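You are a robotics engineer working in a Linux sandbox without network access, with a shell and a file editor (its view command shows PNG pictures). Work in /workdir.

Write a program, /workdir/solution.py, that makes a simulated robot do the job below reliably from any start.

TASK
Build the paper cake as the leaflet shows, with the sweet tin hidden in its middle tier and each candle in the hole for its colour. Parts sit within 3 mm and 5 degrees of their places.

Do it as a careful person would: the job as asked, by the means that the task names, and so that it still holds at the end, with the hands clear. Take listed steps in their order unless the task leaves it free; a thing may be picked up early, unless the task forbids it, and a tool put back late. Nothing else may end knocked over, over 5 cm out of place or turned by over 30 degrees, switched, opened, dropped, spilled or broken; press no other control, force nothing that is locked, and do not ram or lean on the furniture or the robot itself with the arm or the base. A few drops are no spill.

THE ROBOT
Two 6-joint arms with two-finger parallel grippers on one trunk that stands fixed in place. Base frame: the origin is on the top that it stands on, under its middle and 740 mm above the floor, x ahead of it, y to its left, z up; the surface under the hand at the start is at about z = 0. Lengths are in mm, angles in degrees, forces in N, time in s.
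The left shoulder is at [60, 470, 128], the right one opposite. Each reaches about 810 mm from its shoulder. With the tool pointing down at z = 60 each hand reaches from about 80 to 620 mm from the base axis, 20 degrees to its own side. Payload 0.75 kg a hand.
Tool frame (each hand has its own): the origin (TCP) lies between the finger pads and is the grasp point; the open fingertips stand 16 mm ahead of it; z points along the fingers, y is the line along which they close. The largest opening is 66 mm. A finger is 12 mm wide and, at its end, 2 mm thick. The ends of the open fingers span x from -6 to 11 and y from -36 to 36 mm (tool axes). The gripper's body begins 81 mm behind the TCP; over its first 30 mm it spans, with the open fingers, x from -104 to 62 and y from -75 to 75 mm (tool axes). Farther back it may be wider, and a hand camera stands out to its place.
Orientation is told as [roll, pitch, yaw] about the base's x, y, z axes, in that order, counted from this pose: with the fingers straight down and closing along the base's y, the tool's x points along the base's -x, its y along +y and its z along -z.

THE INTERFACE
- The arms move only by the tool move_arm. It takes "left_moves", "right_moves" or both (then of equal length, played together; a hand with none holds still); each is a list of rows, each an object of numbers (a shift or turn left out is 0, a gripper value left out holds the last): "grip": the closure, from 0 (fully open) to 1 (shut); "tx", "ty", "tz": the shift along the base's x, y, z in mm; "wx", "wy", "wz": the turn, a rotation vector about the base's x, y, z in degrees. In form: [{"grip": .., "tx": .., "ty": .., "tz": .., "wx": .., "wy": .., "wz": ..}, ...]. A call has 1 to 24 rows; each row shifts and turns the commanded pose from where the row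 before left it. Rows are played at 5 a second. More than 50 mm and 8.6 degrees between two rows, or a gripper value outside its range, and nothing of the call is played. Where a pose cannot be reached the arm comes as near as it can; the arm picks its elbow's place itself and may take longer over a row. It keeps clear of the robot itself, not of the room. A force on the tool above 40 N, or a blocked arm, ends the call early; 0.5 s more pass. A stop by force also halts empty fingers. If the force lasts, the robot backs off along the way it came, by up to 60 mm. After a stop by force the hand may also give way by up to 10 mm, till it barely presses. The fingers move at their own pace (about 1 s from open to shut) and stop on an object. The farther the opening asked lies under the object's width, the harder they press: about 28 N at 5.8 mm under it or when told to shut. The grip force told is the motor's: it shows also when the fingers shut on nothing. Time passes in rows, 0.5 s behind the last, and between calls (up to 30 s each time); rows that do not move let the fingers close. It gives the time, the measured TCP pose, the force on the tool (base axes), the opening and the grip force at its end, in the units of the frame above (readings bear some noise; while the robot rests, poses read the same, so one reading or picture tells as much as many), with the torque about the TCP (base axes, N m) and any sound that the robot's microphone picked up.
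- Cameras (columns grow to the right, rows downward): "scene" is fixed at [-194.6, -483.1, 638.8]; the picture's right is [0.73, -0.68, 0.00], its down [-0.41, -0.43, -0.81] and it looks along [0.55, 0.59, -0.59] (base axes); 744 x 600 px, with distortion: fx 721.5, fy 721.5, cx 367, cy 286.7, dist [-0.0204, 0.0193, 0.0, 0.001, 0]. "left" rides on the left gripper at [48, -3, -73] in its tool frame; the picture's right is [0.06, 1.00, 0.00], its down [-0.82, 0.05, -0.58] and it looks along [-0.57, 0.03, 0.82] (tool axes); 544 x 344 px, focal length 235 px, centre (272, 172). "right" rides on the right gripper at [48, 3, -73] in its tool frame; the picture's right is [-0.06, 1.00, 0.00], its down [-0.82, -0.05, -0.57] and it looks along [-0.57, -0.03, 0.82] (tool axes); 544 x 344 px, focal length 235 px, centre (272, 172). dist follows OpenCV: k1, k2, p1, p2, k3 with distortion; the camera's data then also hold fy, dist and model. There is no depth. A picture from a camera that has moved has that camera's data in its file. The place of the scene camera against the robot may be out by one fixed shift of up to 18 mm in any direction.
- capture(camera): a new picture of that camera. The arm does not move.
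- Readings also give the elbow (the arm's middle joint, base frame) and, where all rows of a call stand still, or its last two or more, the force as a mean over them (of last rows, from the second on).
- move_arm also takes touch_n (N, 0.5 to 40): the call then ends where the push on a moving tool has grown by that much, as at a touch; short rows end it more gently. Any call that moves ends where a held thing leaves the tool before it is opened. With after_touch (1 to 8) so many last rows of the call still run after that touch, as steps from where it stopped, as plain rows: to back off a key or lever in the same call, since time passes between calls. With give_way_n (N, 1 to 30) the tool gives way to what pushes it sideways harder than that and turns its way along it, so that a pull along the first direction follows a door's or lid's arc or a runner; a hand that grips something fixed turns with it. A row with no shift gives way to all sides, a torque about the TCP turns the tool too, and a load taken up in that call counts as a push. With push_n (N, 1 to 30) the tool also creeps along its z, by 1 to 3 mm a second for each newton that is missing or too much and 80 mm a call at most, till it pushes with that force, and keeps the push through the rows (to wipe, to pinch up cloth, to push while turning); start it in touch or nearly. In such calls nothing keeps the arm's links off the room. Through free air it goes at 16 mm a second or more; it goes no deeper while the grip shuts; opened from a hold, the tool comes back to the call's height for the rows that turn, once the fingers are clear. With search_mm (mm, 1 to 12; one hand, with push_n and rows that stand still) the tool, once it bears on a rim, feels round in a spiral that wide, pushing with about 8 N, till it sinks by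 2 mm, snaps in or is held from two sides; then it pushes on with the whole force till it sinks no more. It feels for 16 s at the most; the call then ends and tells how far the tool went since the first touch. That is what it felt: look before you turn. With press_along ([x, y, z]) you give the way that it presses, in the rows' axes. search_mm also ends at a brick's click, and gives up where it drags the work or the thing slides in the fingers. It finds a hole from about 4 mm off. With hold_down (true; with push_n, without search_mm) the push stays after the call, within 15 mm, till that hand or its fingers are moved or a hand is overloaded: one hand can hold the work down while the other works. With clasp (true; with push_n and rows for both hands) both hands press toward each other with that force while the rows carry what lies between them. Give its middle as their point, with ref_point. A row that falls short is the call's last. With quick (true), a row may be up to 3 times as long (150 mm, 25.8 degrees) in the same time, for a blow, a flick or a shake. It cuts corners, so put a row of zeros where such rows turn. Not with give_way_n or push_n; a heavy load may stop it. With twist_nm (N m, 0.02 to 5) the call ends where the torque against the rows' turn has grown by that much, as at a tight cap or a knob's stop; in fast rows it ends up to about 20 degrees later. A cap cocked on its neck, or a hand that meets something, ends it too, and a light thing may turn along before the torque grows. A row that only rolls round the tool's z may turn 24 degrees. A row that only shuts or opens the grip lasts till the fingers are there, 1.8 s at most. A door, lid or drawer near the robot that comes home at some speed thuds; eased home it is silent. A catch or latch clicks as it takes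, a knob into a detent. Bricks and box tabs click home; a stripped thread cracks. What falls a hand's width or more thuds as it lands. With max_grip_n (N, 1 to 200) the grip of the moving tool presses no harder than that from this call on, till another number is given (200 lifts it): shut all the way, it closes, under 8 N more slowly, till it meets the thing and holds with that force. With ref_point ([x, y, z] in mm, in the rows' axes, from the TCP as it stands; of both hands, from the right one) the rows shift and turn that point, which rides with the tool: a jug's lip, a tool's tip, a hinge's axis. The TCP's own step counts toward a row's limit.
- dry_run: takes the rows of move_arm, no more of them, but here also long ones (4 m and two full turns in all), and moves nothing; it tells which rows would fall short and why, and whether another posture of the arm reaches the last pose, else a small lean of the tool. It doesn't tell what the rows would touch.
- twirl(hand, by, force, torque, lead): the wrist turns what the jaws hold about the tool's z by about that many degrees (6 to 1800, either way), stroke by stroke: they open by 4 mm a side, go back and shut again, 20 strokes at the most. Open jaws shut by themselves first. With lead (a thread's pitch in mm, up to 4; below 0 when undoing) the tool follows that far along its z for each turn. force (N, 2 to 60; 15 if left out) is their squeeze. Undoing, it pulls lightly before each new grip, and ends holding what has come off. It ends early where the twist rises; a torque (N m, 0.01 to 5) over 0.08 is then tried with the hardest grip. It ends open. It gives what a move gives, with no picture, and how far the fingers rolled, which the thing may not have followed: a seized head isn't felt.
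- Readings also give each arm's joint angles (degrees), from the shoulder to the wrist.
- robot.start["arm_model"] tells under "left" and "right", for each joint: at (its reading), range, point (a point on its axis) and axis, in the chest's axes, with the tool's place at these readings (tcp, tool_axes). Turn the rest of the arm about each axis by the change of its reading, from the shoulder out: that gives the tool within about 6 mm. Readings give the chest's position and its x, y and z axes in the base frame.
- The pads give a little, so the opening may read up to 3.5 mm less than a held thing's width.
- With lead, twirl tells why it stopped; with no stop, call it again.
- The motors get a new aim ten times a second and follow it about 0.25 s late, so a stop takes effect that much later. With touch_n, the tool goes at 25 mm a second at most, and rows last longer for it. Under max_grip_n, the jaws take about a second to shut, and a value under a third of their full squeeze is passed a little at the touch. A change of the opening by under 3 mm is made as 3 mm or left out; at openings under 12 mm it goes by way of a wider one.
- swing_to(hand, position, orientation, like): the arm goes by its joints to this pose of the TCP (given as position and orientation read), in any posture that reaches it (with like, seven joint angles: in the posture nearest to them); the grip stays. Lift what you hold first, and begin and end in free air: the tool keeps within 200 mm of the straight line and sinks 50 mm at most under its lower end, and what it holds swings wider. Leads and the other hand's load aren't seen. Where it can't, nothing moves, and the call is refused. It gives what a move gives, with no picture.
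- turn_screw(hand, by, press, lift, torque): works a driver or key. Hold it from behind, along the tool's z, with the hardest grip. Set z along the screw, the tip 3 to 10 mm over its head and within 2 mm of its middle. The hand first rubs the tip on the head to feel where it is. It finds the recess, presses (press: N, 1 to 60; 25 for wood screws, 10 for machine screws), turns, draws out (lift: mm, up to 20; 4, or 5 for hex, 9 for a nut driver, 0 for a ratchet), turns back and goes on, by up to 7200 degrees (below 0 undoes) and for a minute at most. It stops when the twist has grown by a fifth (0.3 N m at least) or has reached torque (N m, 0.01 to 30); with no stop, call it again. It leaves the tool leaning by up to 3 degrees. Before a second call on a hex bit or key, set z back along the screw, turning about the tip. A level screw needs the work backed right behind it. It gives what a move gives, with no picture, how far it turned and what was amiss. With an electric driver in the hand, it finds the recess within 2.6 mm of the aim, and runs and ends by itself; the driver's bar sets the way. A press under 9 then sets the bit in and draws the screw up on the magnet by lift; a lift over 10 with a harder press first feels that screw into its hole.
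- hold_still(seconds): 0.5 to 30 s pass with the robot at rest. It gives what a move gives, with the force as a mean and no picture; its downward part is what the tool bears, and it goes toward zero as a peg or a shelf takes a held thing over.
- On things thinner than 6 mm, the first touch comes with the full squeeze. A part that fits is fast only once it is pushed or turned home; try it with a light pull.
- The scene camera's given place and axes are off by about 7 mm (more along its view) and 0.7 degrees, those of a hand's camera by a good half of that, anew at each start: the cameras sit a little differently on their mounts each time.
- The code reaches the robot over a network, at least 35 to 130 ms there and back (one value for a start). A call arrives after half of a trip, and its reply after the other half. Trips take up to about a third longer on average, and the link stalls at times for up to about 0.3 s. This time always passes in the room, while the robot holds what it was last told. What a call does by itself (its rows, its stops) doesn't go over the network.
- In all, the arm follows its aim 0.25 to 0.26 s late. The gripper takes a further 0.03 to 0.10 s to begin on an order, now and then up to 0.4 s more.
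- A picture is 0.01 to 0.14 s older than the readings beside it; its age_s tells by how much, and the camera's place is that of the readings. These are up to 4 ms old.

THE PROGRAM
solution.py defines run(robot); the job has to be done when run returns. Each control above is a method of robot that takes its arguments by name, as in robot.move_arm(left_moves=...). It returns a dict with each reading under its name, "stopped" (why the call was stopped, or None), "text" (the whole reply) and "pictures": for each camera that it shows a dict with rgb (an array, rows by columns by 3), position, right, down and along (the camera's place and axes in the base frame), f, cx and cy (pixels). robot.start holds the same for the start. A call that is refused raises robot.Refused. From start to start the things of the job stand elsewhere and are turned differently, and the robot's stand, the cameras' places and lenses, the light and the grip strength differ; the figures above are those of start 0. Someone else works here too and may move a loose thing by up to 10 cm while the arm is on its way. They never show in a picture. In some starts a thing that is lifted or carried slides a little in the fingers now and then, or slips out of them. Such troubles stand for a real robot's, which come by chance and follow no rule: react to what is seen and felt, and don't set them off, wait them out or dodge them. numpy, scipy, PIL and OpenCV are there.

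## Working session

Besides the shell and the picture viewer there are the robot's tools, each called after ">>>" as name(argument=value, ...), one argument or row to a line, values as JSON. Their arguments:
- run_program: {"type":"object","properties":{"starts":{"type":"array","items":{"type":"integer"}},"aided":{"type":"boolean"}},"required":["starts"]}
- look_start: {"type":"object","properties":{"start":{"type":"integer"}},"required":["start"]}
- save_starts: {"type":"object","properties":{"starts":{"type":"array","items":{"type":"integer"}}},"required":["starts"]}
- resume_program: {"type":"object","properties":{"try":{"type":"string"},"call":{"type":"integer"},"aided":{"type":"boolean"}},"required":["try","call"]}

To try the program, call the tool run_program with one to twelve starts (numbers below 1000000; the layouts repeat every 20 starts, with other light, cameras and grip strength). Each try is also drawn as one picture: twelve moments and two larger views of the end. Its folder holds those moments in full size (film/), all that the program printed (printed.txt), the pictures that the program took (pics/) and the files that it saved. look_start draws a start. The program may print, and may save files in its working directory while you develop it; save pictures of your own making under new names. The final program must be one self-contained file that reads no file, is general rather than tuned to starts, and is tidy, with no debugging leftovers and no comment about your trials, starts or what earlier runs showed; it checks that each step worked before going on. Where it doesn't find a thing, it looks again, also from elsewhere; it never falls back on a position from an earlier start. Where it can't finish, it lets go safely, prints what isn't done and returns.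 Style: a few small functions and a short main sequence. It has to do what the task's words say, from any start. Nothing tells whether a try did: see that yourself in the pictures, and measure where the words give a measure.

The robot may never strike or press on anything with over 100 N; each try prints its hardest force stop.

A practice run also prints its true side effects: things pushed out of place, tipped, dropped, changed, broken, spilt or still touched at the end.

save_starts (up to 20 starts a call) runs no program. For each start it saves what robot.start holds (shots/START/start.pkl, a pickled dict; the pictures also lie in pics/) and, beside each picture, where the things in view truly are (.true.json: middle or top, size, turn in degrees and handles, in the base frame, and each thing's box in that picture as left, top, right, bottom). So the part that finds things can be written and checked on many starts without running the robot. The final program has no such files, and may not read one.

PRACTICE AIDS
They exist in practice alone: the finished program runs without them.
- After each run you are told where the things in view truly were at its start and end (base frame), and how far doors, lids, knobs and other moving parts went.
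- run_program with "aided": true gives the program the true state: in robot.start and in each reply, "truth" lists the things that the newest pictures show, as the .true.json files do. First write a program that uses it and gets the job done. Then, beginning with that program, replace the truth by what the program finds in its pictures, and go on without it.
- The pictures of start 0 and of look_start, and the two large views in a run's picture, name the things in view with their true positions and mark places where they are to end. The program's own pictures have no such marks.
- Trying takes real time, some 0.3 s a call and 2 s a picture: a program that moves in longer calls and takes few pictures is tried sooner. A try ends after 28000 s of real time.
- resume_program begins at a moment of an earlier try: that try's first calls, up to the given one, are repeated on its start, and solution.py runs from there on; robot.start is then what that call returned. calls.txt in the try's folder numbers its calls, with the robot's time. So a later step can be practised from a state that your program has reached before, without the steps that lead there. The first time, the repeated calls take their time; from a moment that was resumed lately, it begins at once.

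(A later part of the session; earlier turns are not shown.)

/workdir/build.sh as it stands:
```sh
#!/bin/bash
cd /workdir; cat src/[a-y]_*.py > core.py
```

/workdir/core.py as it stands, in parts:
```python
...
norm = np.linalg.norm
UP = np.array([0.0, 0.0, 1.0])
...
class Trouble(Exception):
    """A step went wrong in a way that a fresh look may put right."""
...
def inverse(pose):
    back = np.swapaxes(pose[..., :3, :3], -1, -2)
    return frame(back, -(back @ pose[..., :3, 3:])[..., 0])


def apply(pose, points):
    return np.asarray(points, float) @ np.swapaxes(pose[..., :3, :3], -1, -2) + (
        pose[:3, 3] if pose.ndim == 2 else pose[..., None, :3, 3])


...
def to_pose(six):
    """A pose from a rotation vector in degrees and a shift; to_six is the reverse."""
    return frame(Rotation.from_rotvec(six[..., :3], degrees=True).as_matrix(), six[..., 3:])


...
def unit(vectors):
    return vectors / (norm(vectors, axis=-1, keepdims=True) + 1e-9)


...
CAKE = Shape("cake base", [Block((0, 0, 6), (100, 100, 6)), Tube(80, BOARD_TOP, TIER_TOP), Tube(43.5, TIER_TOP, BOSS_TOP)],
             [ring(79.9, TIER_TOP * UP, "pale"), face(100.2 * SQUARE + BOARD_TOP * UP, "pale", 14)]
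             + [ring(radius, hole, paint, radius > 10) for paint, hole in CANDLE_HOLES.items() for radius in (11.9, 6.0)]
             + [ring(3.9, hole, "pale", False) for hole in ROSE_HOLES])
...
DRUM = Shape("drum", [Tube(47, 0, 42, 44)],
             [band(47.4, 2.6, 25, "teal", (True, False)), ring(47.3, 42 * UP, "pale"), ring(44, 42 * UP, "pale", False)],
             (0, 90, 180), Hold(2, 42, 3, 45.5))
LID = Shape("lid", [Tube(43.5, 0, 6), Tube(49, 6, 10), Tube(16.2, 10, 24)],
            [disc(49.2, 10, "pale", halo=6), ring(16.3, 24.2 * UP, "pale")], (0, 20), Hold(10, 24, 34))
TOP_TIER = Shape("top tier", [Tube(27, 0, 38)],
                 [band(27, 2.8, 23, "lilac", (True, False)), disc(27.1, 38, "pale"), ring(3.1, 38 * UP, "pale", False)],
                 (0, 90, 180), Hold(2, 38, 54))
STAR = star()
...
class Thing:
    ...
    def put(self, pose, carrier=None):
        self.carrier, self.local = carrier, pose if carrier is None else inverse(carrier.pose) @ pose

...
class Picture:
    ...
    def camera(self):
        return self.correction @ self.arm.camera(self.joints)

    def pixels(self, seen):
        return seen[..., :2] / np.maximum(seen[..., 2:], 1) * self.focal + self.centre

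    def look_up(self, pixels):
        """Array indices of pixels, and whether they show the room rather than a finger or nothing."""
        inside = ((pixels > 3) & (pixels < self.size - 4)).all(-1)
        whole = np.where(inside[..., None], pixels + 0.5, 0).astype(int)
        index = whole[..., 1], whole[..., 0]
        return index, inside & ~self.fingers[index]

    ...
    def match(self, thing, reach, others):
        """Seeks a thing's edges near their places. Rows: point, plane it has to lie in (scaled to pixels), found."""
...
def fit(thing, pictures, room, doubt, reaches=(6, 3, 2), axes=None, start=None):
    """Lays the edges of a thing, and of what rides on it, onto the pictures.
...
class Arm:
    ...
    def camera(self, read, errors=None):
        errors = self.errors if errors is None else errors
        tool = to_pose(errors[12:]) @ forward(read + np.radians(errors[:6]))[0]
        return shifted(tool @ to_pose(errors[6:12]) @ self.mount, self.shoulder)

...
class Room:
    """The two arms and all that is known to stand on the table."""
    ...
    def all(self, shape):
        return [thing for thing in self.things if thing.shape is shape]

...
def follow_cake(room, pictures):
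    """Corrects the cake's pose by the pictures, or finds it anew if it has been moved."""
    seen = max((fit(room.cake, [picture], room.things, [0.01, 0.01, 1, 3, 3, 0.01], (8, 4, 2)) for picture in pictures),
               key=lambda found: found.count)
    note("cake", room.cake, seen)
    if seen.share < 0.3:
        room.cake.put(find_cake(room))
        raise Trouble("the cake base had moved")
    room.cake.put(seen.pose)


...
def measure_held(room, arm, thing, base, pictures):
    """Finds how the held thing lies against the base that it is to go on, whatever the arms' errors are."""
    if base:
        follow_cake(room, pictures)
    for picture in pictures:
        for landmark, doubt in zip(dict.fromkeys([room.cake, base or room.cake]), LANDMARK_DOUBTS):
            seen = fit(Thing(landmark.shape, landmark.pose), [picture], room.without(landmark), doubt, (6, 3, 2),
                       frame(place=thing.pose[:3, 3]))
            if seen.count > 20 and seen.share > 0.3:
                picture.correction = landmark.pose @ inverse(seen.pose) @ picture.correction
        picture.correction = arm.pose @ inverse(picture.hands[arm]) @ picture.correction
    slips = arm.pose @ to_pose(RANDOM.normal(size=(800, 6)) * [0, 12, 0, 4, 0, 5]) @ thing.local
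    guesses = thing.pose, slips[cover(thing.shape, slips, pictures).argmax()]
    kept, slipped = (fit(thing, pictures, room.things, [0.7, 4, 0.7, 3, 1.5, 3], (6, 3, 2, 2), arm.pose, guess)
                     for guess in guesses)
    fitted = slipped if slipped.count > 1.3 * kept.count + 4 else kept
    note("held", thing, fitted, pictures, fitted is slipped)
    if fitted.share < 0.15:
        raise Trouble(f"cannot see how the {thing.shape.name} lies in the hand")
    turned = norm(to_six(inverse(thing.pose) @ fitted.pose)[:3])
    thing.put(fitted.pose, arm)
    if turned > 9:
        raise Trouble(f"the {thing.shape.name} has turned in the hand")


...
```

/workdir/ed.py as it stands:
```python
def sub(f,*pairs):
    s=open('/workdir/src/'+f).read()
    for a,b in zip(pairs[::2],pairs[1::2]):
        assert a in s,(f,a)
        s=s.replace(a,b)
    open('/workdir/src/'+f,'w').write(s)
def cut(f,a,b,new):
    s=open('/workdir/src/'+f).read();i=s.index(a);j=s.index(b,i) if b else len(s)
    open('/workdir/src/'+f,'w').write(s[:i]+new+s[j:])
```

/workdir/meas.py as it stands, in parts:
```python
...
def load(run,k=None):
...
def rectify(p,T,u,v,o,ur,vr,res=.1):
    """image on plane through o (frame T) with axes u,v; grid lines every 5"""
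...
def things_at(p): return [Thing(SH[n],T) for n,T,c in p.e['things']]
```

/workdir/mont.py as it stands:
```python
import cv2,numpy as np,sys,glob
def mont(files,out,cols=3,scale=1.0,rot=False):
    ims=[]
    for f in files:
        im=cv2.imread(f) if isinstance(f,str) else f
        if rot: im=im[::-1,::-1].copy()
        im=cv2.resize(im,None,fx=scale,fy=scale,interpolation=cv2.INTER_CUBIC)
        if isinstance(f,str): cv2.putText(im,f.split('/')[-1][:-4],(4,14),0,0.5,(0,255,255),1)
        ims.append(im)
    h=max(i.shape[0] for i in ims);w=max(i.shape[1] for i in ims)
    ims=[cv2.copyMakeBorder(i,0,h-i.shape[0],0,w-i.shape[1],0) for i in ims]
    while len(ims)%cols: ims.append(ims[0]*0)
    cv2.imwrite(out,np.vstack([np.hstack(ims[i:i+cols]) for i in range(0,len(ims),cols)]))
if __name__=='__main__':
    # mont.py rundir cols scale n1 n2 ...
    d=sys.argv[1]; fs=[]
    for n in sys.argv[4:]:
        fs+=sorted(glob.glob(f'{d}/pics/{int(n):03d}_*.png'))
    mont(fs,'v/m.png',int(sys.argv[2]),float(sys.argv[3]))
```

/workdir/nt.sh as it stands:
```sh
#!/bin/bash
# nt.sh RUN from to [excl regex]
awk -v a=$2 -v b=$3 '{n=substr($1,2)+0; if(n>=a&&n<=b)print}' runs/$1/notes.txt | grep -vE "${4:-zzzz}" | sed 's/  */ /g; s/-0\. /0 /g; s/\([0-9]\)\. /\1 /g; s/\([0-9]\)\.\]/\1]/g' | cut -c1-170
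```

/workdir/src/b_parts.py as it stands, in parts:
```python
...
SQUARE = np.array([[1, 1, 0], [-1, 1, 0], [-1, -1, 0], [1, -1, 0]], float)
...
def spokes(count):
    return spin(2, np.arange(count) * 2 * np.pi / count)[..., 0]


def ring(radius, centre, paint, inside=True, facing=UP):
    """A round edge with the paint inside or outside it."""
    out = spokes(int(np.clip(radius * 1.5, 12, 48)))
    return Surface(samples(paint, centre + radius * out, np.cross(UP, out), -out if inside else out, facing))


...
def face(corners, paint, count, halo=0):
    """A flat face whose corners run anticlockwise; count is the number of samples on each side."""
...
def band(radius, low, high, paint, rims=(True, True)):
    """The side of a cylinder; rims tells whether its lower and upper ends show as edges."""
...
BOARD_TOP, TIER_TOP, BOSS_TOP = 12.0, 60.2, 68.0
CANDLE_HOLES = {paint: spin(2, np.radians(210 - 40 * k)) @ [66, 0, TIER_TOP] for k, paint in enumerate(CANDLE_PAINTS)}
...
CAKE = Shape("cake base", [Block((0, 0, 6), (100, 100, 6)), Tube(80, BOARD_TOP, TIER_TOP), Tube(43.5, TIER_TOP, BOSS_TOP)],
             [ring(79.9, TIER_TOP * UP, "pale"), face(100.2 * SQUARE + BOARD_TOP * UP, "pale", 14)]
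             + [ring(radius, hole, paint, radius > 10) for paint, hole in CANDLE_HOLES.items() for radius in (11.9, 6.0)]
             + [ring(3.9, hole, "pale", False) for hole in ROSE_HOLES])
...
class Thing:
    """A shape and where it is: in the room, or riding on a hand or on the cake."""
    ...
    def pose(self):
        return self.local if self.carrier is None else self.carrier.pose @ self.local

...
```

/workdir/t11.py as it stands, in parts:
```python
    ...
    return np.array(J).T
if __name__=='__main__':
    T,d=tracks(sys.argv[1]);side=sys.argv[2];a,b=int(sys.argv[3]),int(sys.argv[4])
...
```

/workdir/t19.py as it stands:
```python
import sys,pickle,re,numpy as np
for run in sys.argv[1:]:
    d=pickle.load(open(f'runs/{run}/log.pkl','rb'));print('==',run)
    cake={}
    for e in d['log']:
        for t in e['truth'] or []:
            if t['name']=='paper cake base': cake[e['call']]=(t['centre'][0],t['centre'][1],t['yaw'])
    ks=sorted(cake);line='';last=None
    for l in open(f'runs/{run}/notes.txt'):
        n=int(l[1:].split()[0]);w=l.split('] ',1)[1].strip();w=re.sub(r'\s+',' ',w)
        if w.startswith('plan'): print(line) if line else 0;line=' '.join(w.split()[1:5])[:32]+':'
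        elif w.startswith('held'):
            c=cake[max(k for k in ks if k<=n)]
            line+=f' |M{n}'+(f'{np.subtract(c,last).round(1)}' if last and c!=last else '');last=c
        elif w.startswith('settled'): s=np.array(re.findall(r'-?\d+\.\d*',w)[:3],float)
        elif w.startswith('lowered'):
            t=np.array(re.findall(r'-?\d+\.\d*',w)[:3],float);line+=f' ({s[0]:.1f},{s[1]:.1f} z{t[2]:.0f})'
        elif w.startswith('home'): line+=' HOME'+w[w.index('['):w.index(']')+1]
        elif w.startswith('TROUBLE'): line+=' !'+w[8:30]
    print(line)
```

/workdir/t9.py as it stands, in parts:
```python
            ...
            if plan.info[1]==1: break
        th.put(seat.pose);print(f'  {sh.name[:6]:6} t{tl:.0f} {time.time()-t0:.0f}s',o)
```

```bash
cd /workdir && export OMP_NUM_THREADS=1 OPENBLAS_NUM_THREADS=1; cat > t20.py <<'E'
from meas import *
def show(p,things,scale=1.5,reach=2):
    im=cv2.resize((255*np.clip(p.rgb[...,::-1],0,1)**.8).astype(np.uint8),None,fx=scale,fy=scale,interpolation=cv2.INTER_CUBIC)
    for t in things:
        if len(t.shape.edges) and (t.shape is CAKE or t.carrier):
            rows=p.match(t,reach,things);ok=(rows[:,7]>0)&(np.abs((rows[:,:3]*rows[:,3:6]).sum(1)-rows[:,6])<.9)
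            for (x,y),g in zip((p.pixels(apply(inverse(p.camera),rows[:,:3]))+.5)*scale,ok): im[int(y)-1:int(y)+1,int(x)-1:int(x)+1]=(0,255,0) if g else (255,0,255)
    return im[::-1,::-1].copy()
def scene(p):
    T=things_at(p);cake=[t for t in T if t.shape is CAKE][0]
    for t,(n,_,c) in zip(T,p.e['things']):
        if c=='cake': t.put(t.pose,cake)
    return T,cake
if __name__=='__main__':
    d,A,P=load('runs/'+sys.argv[1]);ims=[]
    for n in map(int,sys.argv[2:]):
        T,cake=scene(P[n]);ims.append(show(P[n],T))
    mont(ims,'v/m.png',2,1)
E
python t20.py 021_start1 211 213 214 215
```

```text
(no output)
```

View /workdir/v/m.png

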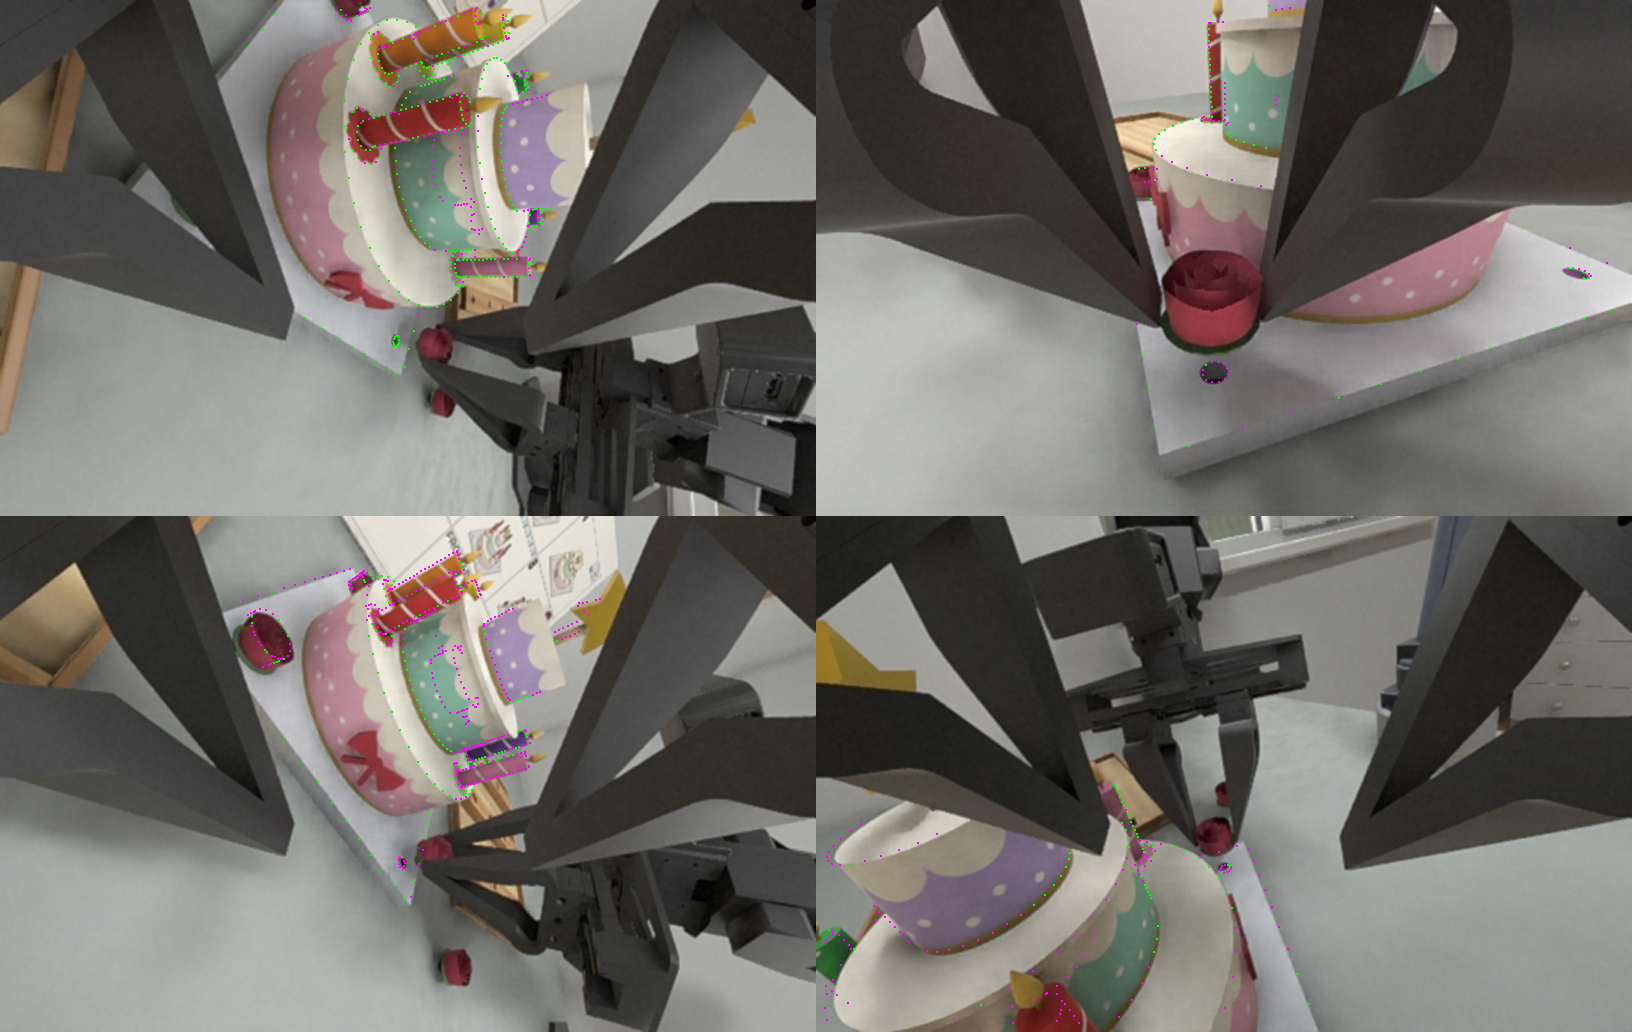

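```bash
cd /workdir && export OMP_NUM_THREADS=1 OPENBLAS_NUM_THREADS=1; cat t18.py; cat > t21.py <<'E'
from meas import *
from t20 import scene
d,A,P=load('runs/021_start1');ims=[]
for n in (213,203,211):
    p=P[n];T,cake=scene(p)
    if n==211: pass
    eye=apply(inverse(cake.pose),p.camera[:3,3]);a=np.arctan2(eye[1],eye[0])+(0.5 if n==213 else 0)
    o=80*np.array([np.cos(a),np.sin(a),0]);u=np.cross(UP,unit(o))
    ims.append(rectify(p,cake.pose,u,UP,o,(-20,20),(0,65),.1))
mont(ims,'v/m.png',3,1)
E
python t21.py
```

```text
from meas import *
import re,collections
R=collections.defaultdict(list)
for run in sys.argv[2:]:
    d,A,P=load('runs/'+run)
    for l in open(f'runs/{run}/notes.txt'):
        m=re.match(r'\[\d+ #(\d+)\] examine (.*?) c[-\d].*mid\[(.*?)\]',l)
        if not m or not re.search(sys.argv[1],m[2]): continue
        n=int(m[1]);ps=P[n-2:n+1];T=things_at(P[n+1]) if n+1<len(P) else None
        if not T: continue
        mid=np.array(m[3].split(),float);th=min((t for t in T if t.shape.name==m[2]),key=lambda t:norm(t.middle-mid))
        if norm(th.middle-mid)>1: continue
        f=fit(th,ps,T,[2]*6,(3,2,2));th.put(f.pose)
        for p in ps:
            rows=p.match(th,3,[o for o in T if o.shape is not STAR or th.shape is not STAR]);loc=apply(inverse(th.pose),rows[:,:3])
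            res=-((rows[:,:3]*rows[:,3:6]).sum(1)-rows[:,6])*norm(rows[:,:3]-p.camera[:3,3],axis=1)/p.focal
            for x,r,g in zip(loc,res,rows[:,7]):
                rr=round(norm(x[:2]),1);z=round(x[2],1);ring_=(np.abs(th.shape.edges[:,:3]-x).max(1)<.01).any()
                key=(th.shape.name.split()[-1],)+(('face',) if th.shape is STAR and rr>3.2 or th.shape is STAR and z>33 else (rr,z if ring_ else 'side'))
                R[key].append(r if g else np.nan)
for k in sorted(R,key=str):
    v=np.array(R[k]);g=v[~np.isnan(v)]
    if len(g): print(k,len(v),f'found {len(g)/len(v):.2f} out {np.median(g):+.2f} mad {np.median(np.abs(g-np.median(g))):.2f}')
```

View /workdir/v/m.png

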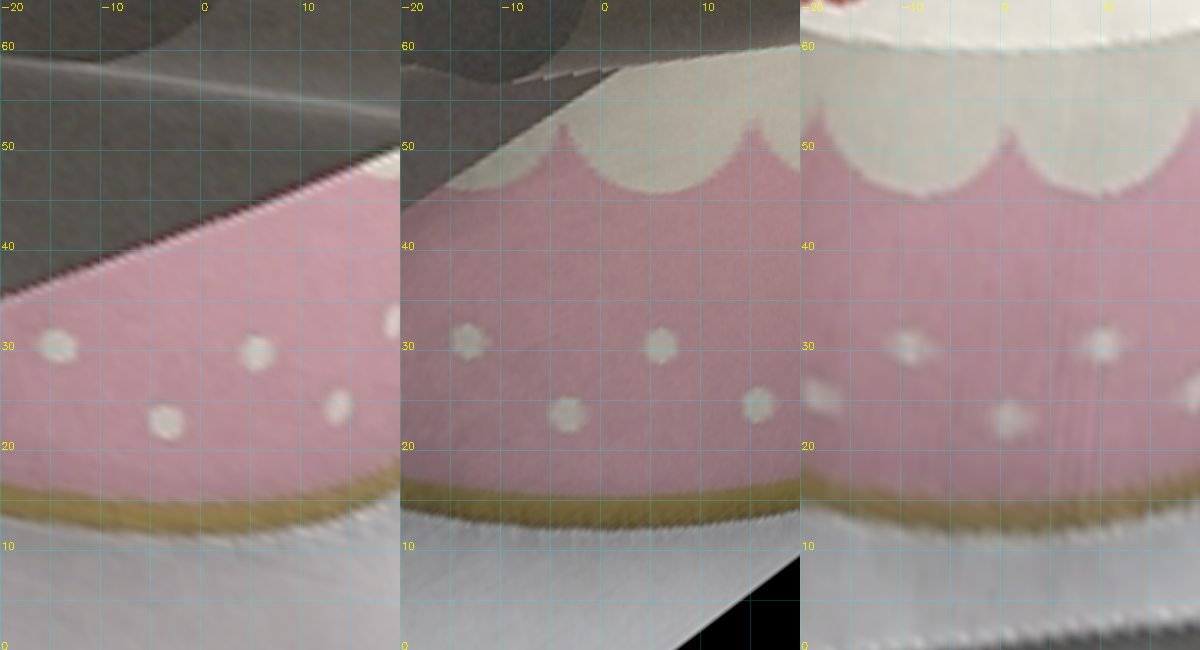

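```bash
cd /workdir && export OMP_NUM_THREADS=1 OPENBLAS_NUM_THREADS=1; cat > t21.py <<'E'
from meas import *
from t20 import scene
import glob
for run in sorted(glob.glob('runs/021*')+glob.glob('runs/020*')+glob.glob('runs/011*')):
    try: d,A,P=load(run)
    except Exception as e: print(run,e);continue
    out={13.5:[],19:[],40:[]}
    for p in P[4:22]:
        cake=Thing(CAKE,[T for n,T,c in P[25].e['things'] if n=='cake base'][0]);eye=apply(inverse(cake.pose),p.camera[:3,3])
        for z in out:
            s=spokes(60);s=s[(unit(eye-80*s-z*UP)*s).sum(1)>.4];w=apply(cake.pose,80*s+z*UP);i,ok=p.look_up(p.pixels(apply(inverse(p.camera),w)))
            out[z]+=list(p.rgb[i][ok])
    print(run[5:],*[np.percentile(cv2.cvtColor(np.array(v)[None],cv2.COLOR_RGB2HSV)[0][:,:2]+[[0,0]],[15,50,85],axis=0).T.ravel().round(2) for v in out.values()])
E
python t21.py
```

```text
011_start0 [16.87 27.54 35.38  0.22  0.38  0.51] [341.43 345.27 352.47   0.29   0.32   0.34] [343.38 347.41 353.78   0.32   0.33   0.35]
011_start4 [19.37 30.61 94.51  0.04  0.34  0.49] [ 90.8  351.82 355.48   0.02   0.34   0.35] [203.27 350.11 357.09   0.01   0.33   0.36]
020_start0 [17.98 26.85 32.15  0.3   0.4   0.49] [343.95 349.9  353.53   0.3    0.32   0.34] [345.89 350.   354.44   0.31   0.33   0.35]
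020_start4 [ 9.02 28.45 31.41  0.24  0.4   0.48] [350.98 353.95 356.52   0.32   0.34   0.36] [349.94 354.89 357.36   0.34   0.35   0.37]
021_start0 [18.35 29.28 33.92  0.34  0.43  0.48] [344.14 349.35 353.     0.3    0.32   0.34] [345.85 349.18 354.05   0.32   0.34   0.35]
021_start1 [21.08 31.42 36.38  0.33  0.43  0.55] [347.86 350.63 352.67   0.31   0.33   0.35] [348.36 351.11 352.99   0.32   0.33   0.35]
021_start2 [10.43 26.52 34.87  0.27  0.42  0.53] [350.11 354.13 357.3    0.32   0.33   0.35] [346.45 353.62 356.72   0.32   0.34   0.35]
021_start3 [11.96 24.52 32.21  0.23  0.32  0.49] [347.04 350.52 353.59   0.31   0.33   0.35] [346.42 349.63 353.38   0.33   0.34   0.36]
```

```bash
cd /workdir && export OMP_NUM_THREADS=1 OPENBLAS_NUM_THREADS=1; python - <<'E'
from ed import *
sub('src/b_parts.py','''[ring(79.9, TIER_TOP * UP, "pale"), face(100.2 * SQUARE + BOARD_TOP * UP, "pale", 14)]
''','''[ring(79.9, TIER_TOP * UP, "pale"), band(80, 15, 44, "pink", (True, False)),
              ring(80.2, BOARD_TOP * UP, "pale", False), face(100.2 * SQUARE + BOARD_TOP * UP, "pale", 14)]
''')
E
./build.sh; cat > t22.py <<'E'
from meas import *
from t20 import scene
import re,collections
R=collections.defaultdict(list)
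for run in sys.argv[1:]:
    d,A,P=load('runs/'+run)
    idx=[int(re.match(r'\[\d+ #(\d+)\]',l)[1]) for l in open(f'runs/{run}/notes.txt') if '] held' in l]
    for n in [k-j for k in idx[:22] for j in (0,1,2)]:
        p=P[n];T,cake=scene(P[n]);f=fit(cake,[p],T,[.2,.2,1,3,3,1.5],(8,4,2,2))
        if f.share<.45: continue
        cake.put(f.pose)
        rows=p.match(cake,3,T);loc=apply(inverse(cake.pose),rows[:,:3]);dist=norm(rows[:,:3]-p.camera[:3,3],axis=1)
        res=-((rows[:,:3]*rows[:,3:6]).sum(1)-rows[:,6])*dist/p.focal
        for x,r,g,ds in zip(loc,res,rows[:,7],dist):
            rr=round(norm(x[:2]),1);z=round(x[2],1)
            if z==12: key='boardedge' if np.abs(x[:2]).max()>100 else 'ribbon low' if rr<81 else 'corner hole'
            elif z==15: key='ribbon up'
            elif z<60: key='side'
            elif rr>79: key='rim'
            else: key='flower' if min(norm(x-h) for h in CANDLE_HOLES.values())>8 else 'hole'
            R[key,ds<170].append(r if g else np.nan)
for k in sorted(R,key=str):
    v=np.array(R[k]);g=v[~np.isnan(v)]
    if len(g): print(k,len(v),f'found {len(g)/len(v):.2f} out {np.median(g):+.2f} mad {np.median(np.abs(g-np.median(g))):.2f}')
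E
python t22.py 021_start1 021_start2 021_start3
```

```text
('boardedge', np.False_) 2538 found 0.96 out +0.03 mad 0.13
('boardedge', np.True_) 148 found 0.95 out +0.01 mad 0.07
('corner hole', np.False_) 2447 found 0.96 out +0.00 mad 0.21
('corner hole', np.True_) 93 found 0.81 out -0.14 mad 0.11
('flower', np.False_) 5861 found 0.86 out -0.39 mad 0.40
('flower', np.True_) 1783 found 0.94 out -0.22 mad 0.41
('hole', np.False_) 3875 found 0.81 out +0.00 mad 0.25
('hole', np.True_) 1237 found 0.90 out -0.19 mad 0.18
('rim', np.False_) 2737 found 0.91 out +0.04 mad 0.23
('rim', np.True_) 750 found 0.96 out -0.02 mad 0.12
('side', np.False_) 412 found 0.90 out +0.31 mad 0.47
('side', np.True_) 120 found 0.70 out +0.01 mad 0.43Traceback (most recent call last):
  File "<stdin>", line 2, in <module>
  File "/workdir/ed.py", line 2, in sub
    s=open('/workdir/src/'+f).read()
      ~~~~^^^^^^^^^^^^^^^^^^^
FileNotFoundError: [Errno 2] No such file or directory: '/workdir/src/src/b_parts.py'
```

```bash
cd /workdir && export OMP_NUM_THREADS=1 OPENBLAS_NUM_THREADS=1; cat ed.py; python - <<'E'
from ed import *
sub('b_parts.py','''[ring(79.9, TIER_TOP * UP, "pale"), face(100.2 * SQUARE + BOARD_TOP * UP, "pale", 14)]
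''','''[ring(79.9, TIER_TOP * UP, "pale"), band(80, 15, 44, "pink", (True, False)),
              ring(80.2, BOARD_TOP * UP, "pale", False), face(100.2 * SQUARE + BOARD_TOP * UP, "pale", 14)]
''')
E
./build.sh; python t22.py 021_start1 021_start2 021_start3
```

```text
def sub(f,*pairs):
    s=open('/workdir/src/'+f).read()
    for a,b in zip(pairs[::2],pairs[1::2]):
        assert a in s,(f,a)
        s=s.replace(a,b)
    open('/workdir/src/'+f,'w').write(s)
def cut(f,a,b,new):
    s=open('/workdir/src/'+f).read();i=s.index(a);j=s.index(b,i) if b else len(s)
    open('/workdir/src/'+f,'w').write(s[:i]+new+s[j:])
('boardedge', np.False_) 2538 found 0.96 out +0.02 mad 0.13
('boardedge', np.True_) 148 found 0.95 out +0.01 mad 0.09
('corner hole', np.False_) 2447 found 0.96 out +0.01 mad 0.22
('corner hole', np.True_) 93 found 0.81 out -0.16 mad 0.12
('flower', np.False_) 5838 found 0.86 out -0.39 mad 0.40
('flower', np.True_) 1777 found 0.94 out -0.22 mad 0.41
('hole', np.False_) 3869 found 0.81 out +0.01 mad 0.24
('hole', np.True_) 1234 found 0.90 out -0.19 mad 0.18
('ribbon low', np.False_) 887 found 0.72 out -0.06 mad 0.19
('ribbon low', np.True_) 79 found 0.57 out -0.05 mad 0.08
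('ribbon up', np.False_) 521 found 0.93 out -0.15 mad 0.20
('ribbon up', np.True_) 56 found 0.89 out -0.07 mad 0.08
('rim', np.False_) 2724 found 0.91 out +0.04 mad 0.23
('rim', np.True_) 735 found 0.97 out -0.03 mad 0.12
('side', np.False_) 2051 found 0.56 out +0.35 mad 0.38
('side', np.True_) 238 found 0.59 out +0.02 mad 0.39
```

```bash
cd /workdir && export OMP_NUM_THREADS=1 OPENBLAS_NUM_THREADS=1; cat > t23.py <<'E'
from meas import *
from t20 import scene
import re,collections,time
def cases(run):
    d,A,P=load('runs/'+run);L=open(f'runs/{run}/notes.txt').read().split('\n')
    for i,l in enumerate(L):
        if '] held' in l and '] cake' in L[i-1]:
            n=int(re.match(r'\[\d+ #(\d+)\]',l)[1]);yield n,A,P[n-2:n+1],L[i+1:]
def setup(A,ps):
    p=ps[-1];T,cake=scene(p);arm=p.arm
    for a in A.values(): a.read,a.opening=p.e['all'][a.side]
    th=[t for t,(n,_,c) in zip(T,p.e['things']) if c=='arm'][0];th.put(th.pose,arm)
    room=Room.__new__(Room);room.things=T;room.cake=cake;room.arms=tuple(A.values())
    for q in ps: q.correction=np.eye(4)
    base={LID:DRUM,TOP_TIER:LID,STAR:TOP_TIER}.get(th.shape,CAKE)
    return room,arm,th,room.all(base)[0]
if __name__=='__main__':
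  rng=np.random.default_rng(0);S=[]
  core.note=lambda *w: S.append(w)
  def lost(room): raise Trouble('lost')
  core.find_cake=lost
  for run in sys.argv[1:]:
    bad=0;tot=0;lost_=0;cor=[];sh=[];cn=[];t0=time.time()
    for n,A,ps,L in cases(run):
        res=[]
        for k in range(3):
            room,arm,th,base=setup(A,ps);del S[:]
            if k: a=rng.uniform(0,7);room.cake.put(room.cake.pose@to_pose(np.array([0,0,rng.normal()*1.5,6*np.cos(a),6*np.sin(a),0])))
            try: measure_held(room,arm,th,base,ps)
            except Trouble as e: res.append(None);continue
            res.append((inverse(base.pose)@th.pose)[:3,3])
            if k==0: cor+=[apply(p.correction,th.pose[:3,3])-th.pose[:3,3] for p in ps];sh.append(S[0][2].share);cn.append(S[-1][2].count)
        for r in res[1:]:
            tot+=1
            if r is None or res[0] is None: lost_+=1
            elif norm(r-res[0])>.7: bad+=1;print(' ',n,th.shape.name,(r-res[0]).round(1))
    print(run,f'{tot} bad {bad} lost {lost_} corr rms',np.sqrt((np.array(cor)**2).mean(0)),'max',np.abs(cor).max(0),'share',np.percentile(sh,[0,10,50]),'count',np.mean(cn).round(1),f'{time.time()-t0:.0f}s')
E
python t23.py 021_start1 021_start3
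```

```text
  216 rose [ 1.2  1.3 -0.4]
021_start1 34 bad 1 lost 2 corr rms [0.6  0.49 1.11] max [1.58 1.67 4.76] share [0.49 0.58 0.68] count 83.2 14s
  175 pink candle [0.7 0.  0.4]
  243 rose [-3.4 -0.3  1.3]
021_start3 42 bad 2 lost 3 corr rms [0.5  0.46 0.78] max [1.64 1.2  2.76] share [0.53 0.58 0.66] count 71.0 14s
```

```bash
cd /workdir && export OMP_NUM_THREADS=1 OPENBLAS_NUM_THREADS=1; python - <<'E'
from ed import *
sub('f_calib.py','''    seen = max((fit(room.cake, [picture], room.things, [0.01, 0.01, 1, 3, 3, 0.01], (8, 4, 2)) for picture in pictures),
               key=lambda found: found.count)
''','''    seen = max((fit(room.cake, pictures, room.things, [0.01, 0.01, 2, 5, 5, 0.01], reaches)
                for reaches in ((4, 3), (16, 12, 8, 4, 3))), key=lambda found: found.count)
''')
E
./build.sh; python t23.py 021_start1 021_start3 > /tmp/a.txt & 
sed 's/seen = fit(Thing(landmark.shape, landmark.pose), \[picture\], room.without(landmark), doubt, (6, 3, 2),/seen = fit(landmark, [picture], room.things, doubt, (6, 3, 2),/' core.py > /tmp/core.py; mkdir -p /tmp/v2; mv /tmp/core.py /tmp/v2/; cp t23.py t20.py meas.py mont.py /tmp/v2/; python /tmp/v2/t23.py 021_start1 021_start3; wait; cat /tmp/a.txt
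```

```text
021_start1 34 bad 0 lost 2 corr rms [0.61 0.51 1.19] max [1.9  2.05 5.12] share [0.41 0.56 0.64] count 82.7 23s
  102 red candle [-0.8  0.1 -0.1]
021_start3 42 bad 1 lost 2 corr rms [0.38 0.38 0.8 ] max [1.07 1.11 2.6 ] share [0.5  0.53 0.61] count 72.8 28s
021_start1 34 bad 0 lost 2 corr rms [0.61 0.43 1.1 ] max [1.85 1.9  4.68] share [0.41 0.56 0.64] count 82.9 19s
  119 orange candle [-0.  -0.1 -0.7]
  175 pink candle [ 2.7  0.3 -0.2]
021_start3 42 bad 2 lost 2 corr rms [0.4  0.34 0.78] max [1.26 0.93 2.81] share [0.5  0.53 0.61] count 71.4 24s
```

```bash
cd /workdir && export OMP_NUM_THREADS=1 OPENBLAS_NUM_THREADS=1; cat > t24.py <<'E'
from t23 import *
from t20 import show
S=[];core.note=lambda *w: S.append(w)
ims=[]
for n,A,ps,L in cases(sys.argv[1]):
    if n in map(int,sys.argv[2:]):
        room,arm,th,base=setup(A,ps);del S[:]
        try: measure_held(room,arm,th,base,ps)
        except Trouble as e: print(e)
        print(n,[ (apply(p.correction,th.pose[:3,3])-th.pose[:3,3]).round(1) for p in ps],[(w[2].share,w[2].count) for w in S],[(p.hands[arm][:3,3]-arm.pose[:3,3]).round(1) for p in ps])
        ims+=[show(p,room.things,1) for p in ps]
mont(ims,'v/m.png',3,1)
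E
python t24.py 021_start1 213 216 219
```

```text
213 [array([-0.8,  0.2,  0.3]), array([-0.8,  0.3,  1.1]), array([-0.4, -0.4,  1.4])] [(0.5166908563134979, 712), (0.3869047619047619, 65)] [array([ 0.2, -0.2,  0.6]), array([0., 0., 0.]), array([0., 0., 0.])]
216 [array([-1.7,  1.9,  4.7]), array([-0.7,  1.1,  2.3]), array([-1.3, -0.1,  2.3])] [(0.4084656084656085, 386), (0.3493975903614458, 58)] [array([ 0.1, -1.2, -3. ]), array([0., 0., 0.]), array([0., 0., 0.])]Traceback (most recent call last):
  File "/workdir/t24.py", line 8, in <module>
    try: measure_held(room,arm,th,base,ps)
         ~~~~~~~~~~~~^^^^^^^^^^^^^^^^^^^^^
  File "/workdir/core.py", line 1208, in measure_held
    follow_cake(room, pictures)
    ~~~~~~~~~~~^^^^^^^^^^^^^^^^
  File "/workdir/core.py", line 939, in follow_cake
    room.cake.put(find_cake(room))
                  ~~~~~~~~~^^^^^^
  File "/workdir/core.py", line 925, in find_cake
    room.park(arm.other)
    ~~~~~~~~~^^^^^^^^^^^
  File "/workdir/core.py", line 826, in park
    self.travel(arm, parked(arm))
    ~~~~~~~~~~~^^^^^^^^^^^^^^^^^^
  File "/workdir/core.py", line 808, in travel
    gaps = self.gaps(arm, paths, arm.opening, self.things).min(1)
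           ~~~~~~~~~^^^^^^^^^^^^^^^^^^^^^^^^^^^^^^^^^^^^^^
  File "/workdir/core.py", line 784, in gaps
    z - self.floor * (not alone), 590 - np.abs(y), 660 - x, x + 160], 0)
        ^^^^^^^^^^
AttributeError: 'Room' object has no attribute 'floor'
```

View /workdir/v/m.png

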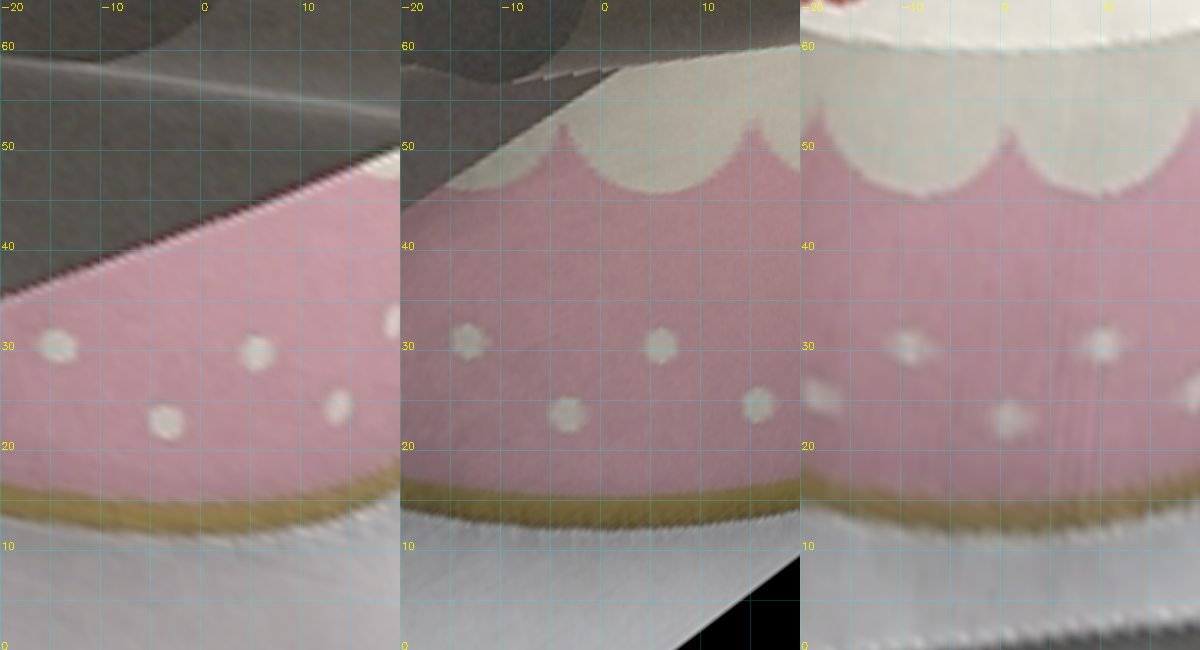

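```bash
cd /workdir && export OMP_NUM_THREADS=1 OPENBLAS_NUM_THREADS=1; sed -i 's/^ims=\[\]/ims=[]\ndef lost(room): raise Trouble("lost")\ncore.find_cake=lost/; s/ims+=\[show/print([t for t in ps[0].e["truth"] if "base" in t["name"]]);ims+=[show/' t24.py; python t24.py 021_start1 213 216 219 | cut -c1-330
```

```text
213 [array([-0.8,  0.2,  0.3]), array([-0.8,  0.3,  1.1]), array([-0.4, -0.4,  1.4])] [(0.5166908563134979, 712), (0.3869047619047619, 65)] [array([ 0.2, -0.2,  0.6]), array([0., 0., 0.]), array([0., 0., 0.])]
[{'name': 'paper cake base', 'centre': [356.0, 44.0, 34.0], 'size': [200.0, 200.0, 68.0], 'yaw': -113.0, 'tilt': 0, 'foot_top_z': [0.0, 68.0]}]
216 [array([-1.7,  1.9,  4.7]), array([-0.7,  1.1,  2.3]), array([-1.3, -0.1,  2.3])] [(0.4084656084656085, 386), (0.3493975903614458, 58)] [array([ 0.1, -1.2, -3. ]), array([0., 0., 0.]), array([0., 0., 0.])]
[{'name': 'paper cake base', 'centre': [355.0, 42.0, 34.0], 'size': [200.0, 200.0, 68.0], 'yaw': -112.0, 'tilt': 0, 'foot_top_z': [0.0, 68.0]}]
lost
219 [array([0., 0., 0.]), array([0., 0., 0.]), array([0., 0., 0.])] [(0.2814070351758794, 280)] [array([-0.4, -0.7, -2.2]), array([0., 0., 0.]), array([0., 0., 0.])]
[{'name': 'paper cake base', 'centre': [356.0, 42.0, 34.0], 'size': [200.0, 200.0, 68.0], 'yaw': -112.0, 'tilt': 0, 'foot_top_z': [0.0, 68.0]}]
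```

View /workdir/v/m.png

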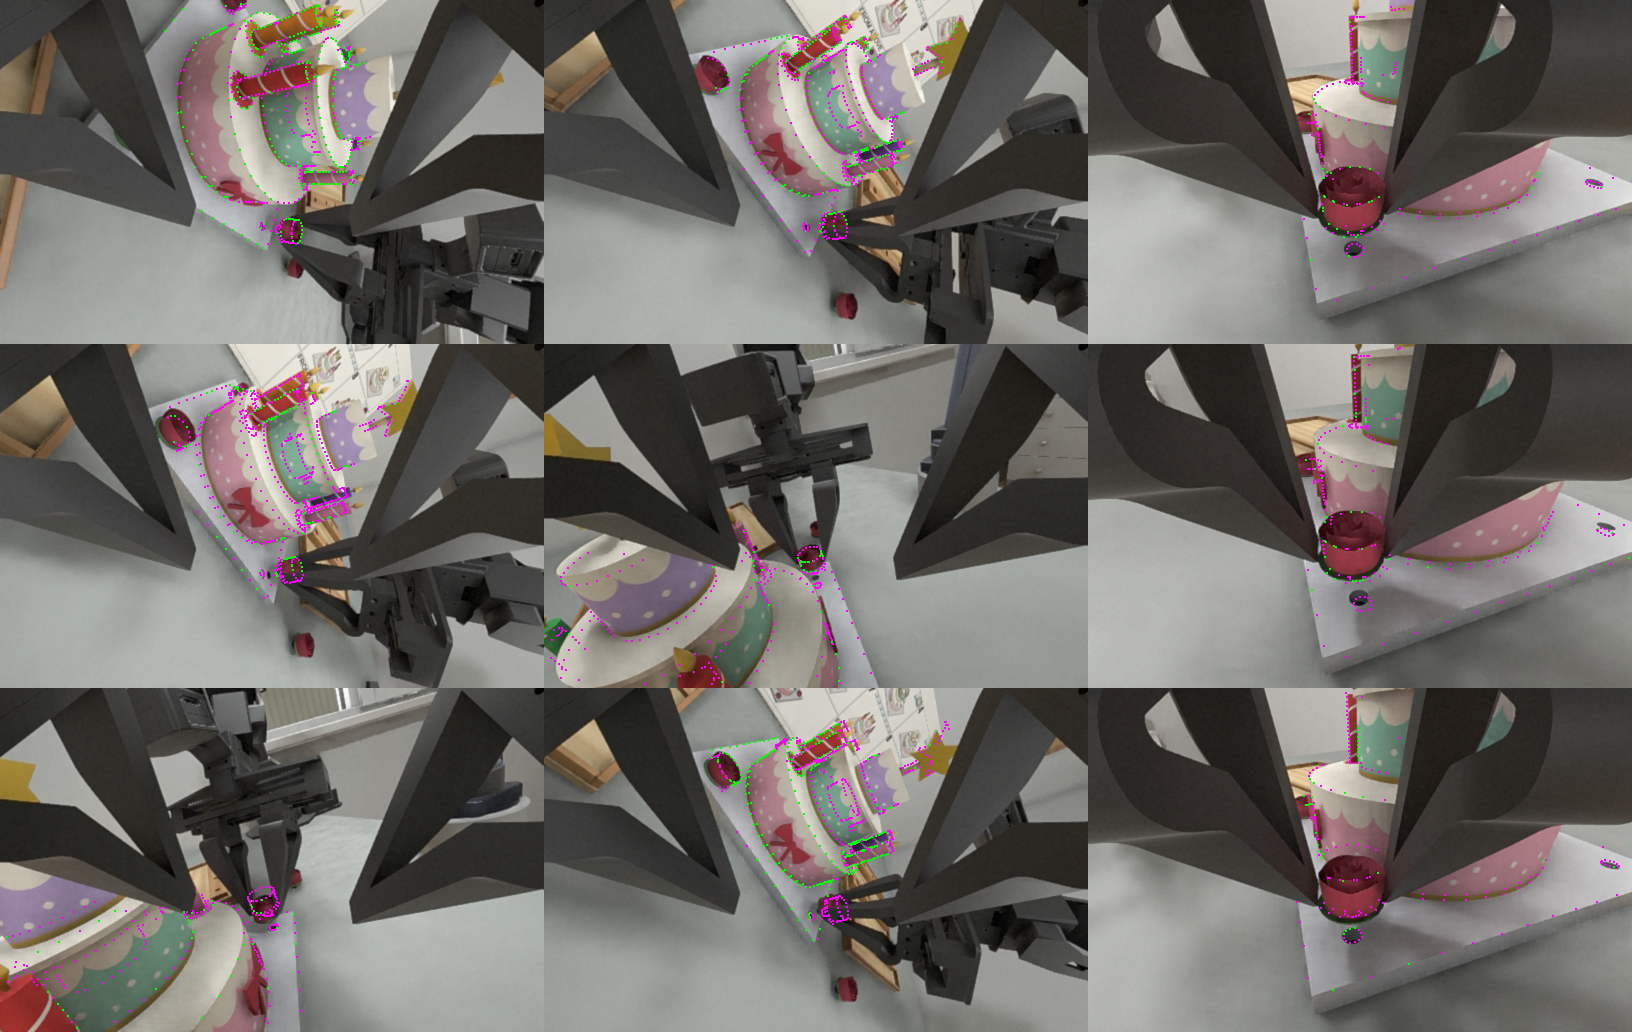

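```bash
cd /workdir && export OMP_NUM_THREADS=1 OPENBLAS_NUM_THREADS=1; python - <<'E'
import pickle,numpy as np
for r in (0,1):
    d=pickle.load(open(f'runs/021_start{r}/log.pkl','rb'))
    print([f"{n}:{np.abs(T[:3,:3]@T[:3,:3].T-np.eye(3)).max():.0e}" for n in range(60,len(d['log']),10) for nm,T,c in d['log'][n]['things'] if nm=='cake base'])
    print([f"{nm[:6]}:{np.abs(T[:3,:3]@T[:3,:3].T-np.eye(3)).max():.0e}" for nm,T,c in d['log'][-1]['things']])
E
```

```text
['60:8e-15', '70:7e-14', '80:6e-13', '90:5e-12', '100:2e-11', '110:1e-10', '120:4e-09', '130:1e-08', '140:1e-07', '150:3e-07', '160:3e-06', '170:3e-05', '180:2e-03', '190:2e-02', '200:5e-02', '210:4e-16', '220:5e-15', '230:1e-14', '240:1e-13', '250:1e-13', '260:1e-12', '270:1e-11']
['trunk:0e+00', 'room k:7e-18', 'cake b:1e-10', 'drum:1e-10', 'top ti:1e-10', 'lid:1e-10', 'sweet :1e-10', 'star:1e-10', 'rose:2e-15', 'rose:1e-10', 'rose:1e-10', 'rose:1e-10', 'red ca:4e-09', 'orange:1e-07', 'yellow:9e-07', 'green :3e-05', 'blue c:2e-03', 'purple:1e-10', 'pink c:1e-10', 'tray:1e-13', 'rack t:3e-09']
['60:1e-14', '70:1e-13', '80:9e-13', '90:3e-12', '100:3e-12', '110:2e-11', '120:2e-11', '130:2e-10', '140:2e-09', '150:2e-08', '160:2e-07', '170:1e-06', '180:1e-05', '190:4e-05', '200:3e-04', '210:3e-03']
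['trunk:0e+00', 'room k:7e-18', 'cake b:3e-02', 'drum:3e-02', 'top ti:3e-02', 'lid:3e-02', 'sweet :3e-02', 'star:3e-02', 'rose:3e-02', 'rose:3e-15', 'rose:4e-16', 'rose:3e-02', 'red ca:3e-02', 'orange:3e-02', 'yellow:3e-02', 'green :3e-02', 'blue c:3e-02', 'purple:3e-02', 'pink c:3e-02', 'tray:4e-13', 'rack t:2e-09']
```

```bash
cd /workdir && export OMP_NUM_THREADS=1 OPENBLAS_NUM_THREADS=1; ./nt.sh 021_start0 655 712; cat t13.py; ls runs/021_start0 runs/021_start0/film | head -30; tail -5 runs/021_start0/calls.txt
```

```text
[659 #133] examine orange candle c0.12 s0.48 t0.8 mid[405.2 118 83.1] moved[-0.1 0.4 -3 ]
[659 #133] in place? orange candle [0.1 -0.3 -0.6] 0.8 0.0
[669 #136] examine yellow candle c0.65 s0.83 t0.3 mid[ 359.3 -140.5 45.9] moved[-0.1 -0.1 -0.1]
[669 #136] in place? yellow candle [238.6 -67.7 -37.5] 0.7 0.0
[669 #136] plan yellow candle left lean32 z45 to[443 93 45] t0 [ 2.5 1 -9999 0.2 0.2 0.1]
[679 #139] examine yellow candle c0.55 s0.76 t0.3 mid[ 359 -140.4 46.1] moved[-0.3 0.1 0.1]
[679 #139] in place? yellow candle [238.5 -68 -37.3] 0.7 0.0
[679 #139] plan yellow candle left lean33 z48 to[443 93 45] t0 [ 2.6 1 -9999 0.2 0.2 0.1]
[683 #140] confirm yellow candle s0.63 n34 d[-1.1 -0.7 0 -0.4 1.1 1.4] tip[0.08 0.39 1.41]
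[684 #140] down [1.9 0.5 -7.1]
[685 #140] down [-0.3 -0.5 -4.7]
[686 #140] down [0.4 0.1 0.6]
[687 #140] down [-0.9 0 -0.6]
[688 #140] down [-2.2 -0.7 5.1]
[688 #140] TROUBLE the fingers cannot get down to the yellow candle
[696 #143] examine yellow candle c0.74 s0.73 t1.2 mid[ 359.1 -140.7 46.4] moved[ 0.2 -0.3 0.3]
[696 #143] in place? yellow candle [238.8 -67.8 -37 ] 1.6 0.0
[696 #143] plan yellow candle left lean32 z44 to[443 93 45] t0 [ 2.5 1 -9999 0.2 0.2 0.1]
[699 #144] confirm yellow candle s0.62 n33 d[ 0.3 0.6 0 -0.3 0.7 0.2] tip[-0.69 0.89 0.17]
[700 #144] down [0.1 -0.7 3 ]
[701 #144] down [-0.3 -0.1 0.8]
[702 #144] down [0.6 -0.1 0.3]
[703 #144] down [0.5 0 0.3]
[704 #144] down [1.8 1 -1.1]
[706 #144] gripped yellow candle 10.9 [0.4 -0.1 -0.1 -0.8 -2.1 -0.9] 
import sys,pickle,glob,numpy as np
for fn in sorted(glob.glob('runs/*/log.pkl')):
    if len(sys.argv)>1 and not any(a in fn for a in sys.argv[1:]): continue
    d=pickle.load(open(fn,'rb'))
    if not isinstance(d,dict) or 'raw' not in d: continue
    last={};pos=None
    for n,(name,k,o) in enumerate(d['raw']):
        if 'left_position' in o: pos=(o['time_s'],o['left_position'],o['right_position'])
        for t in o.get('truth') or []:
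            nm=t.get('name');m=np.array(t['centre'])
            if 'rose' in nm: continue
            if nm in last and np.linalg.norm(m-last[nm][1])>8 and n<int(__import__("os").environ.get("N",130)): print(fn,nm,last[nm],n,m,pos)
            last[nm]=(n,m,pos)
runs/021_start0:
calls.txt
film
film.png
log.pkl
notes.txt
ov
pics
printed.txt
solution.py

runs/021_start0/film:
00_0s.png
01_106s.png
02_186s.png
03_381s.png
04_601s.png
05_1025s.png
06_1267s.png
07_1737s.png
08_2139s.png
09_2914s.png
10_3408s.png
11_3595s.png
1538 3590.2 s move_arm
1539 3594.6 s move_arm
1540 3594.9 s capture
1541 3595.1 s capture
1542 3595.2 s capture
```

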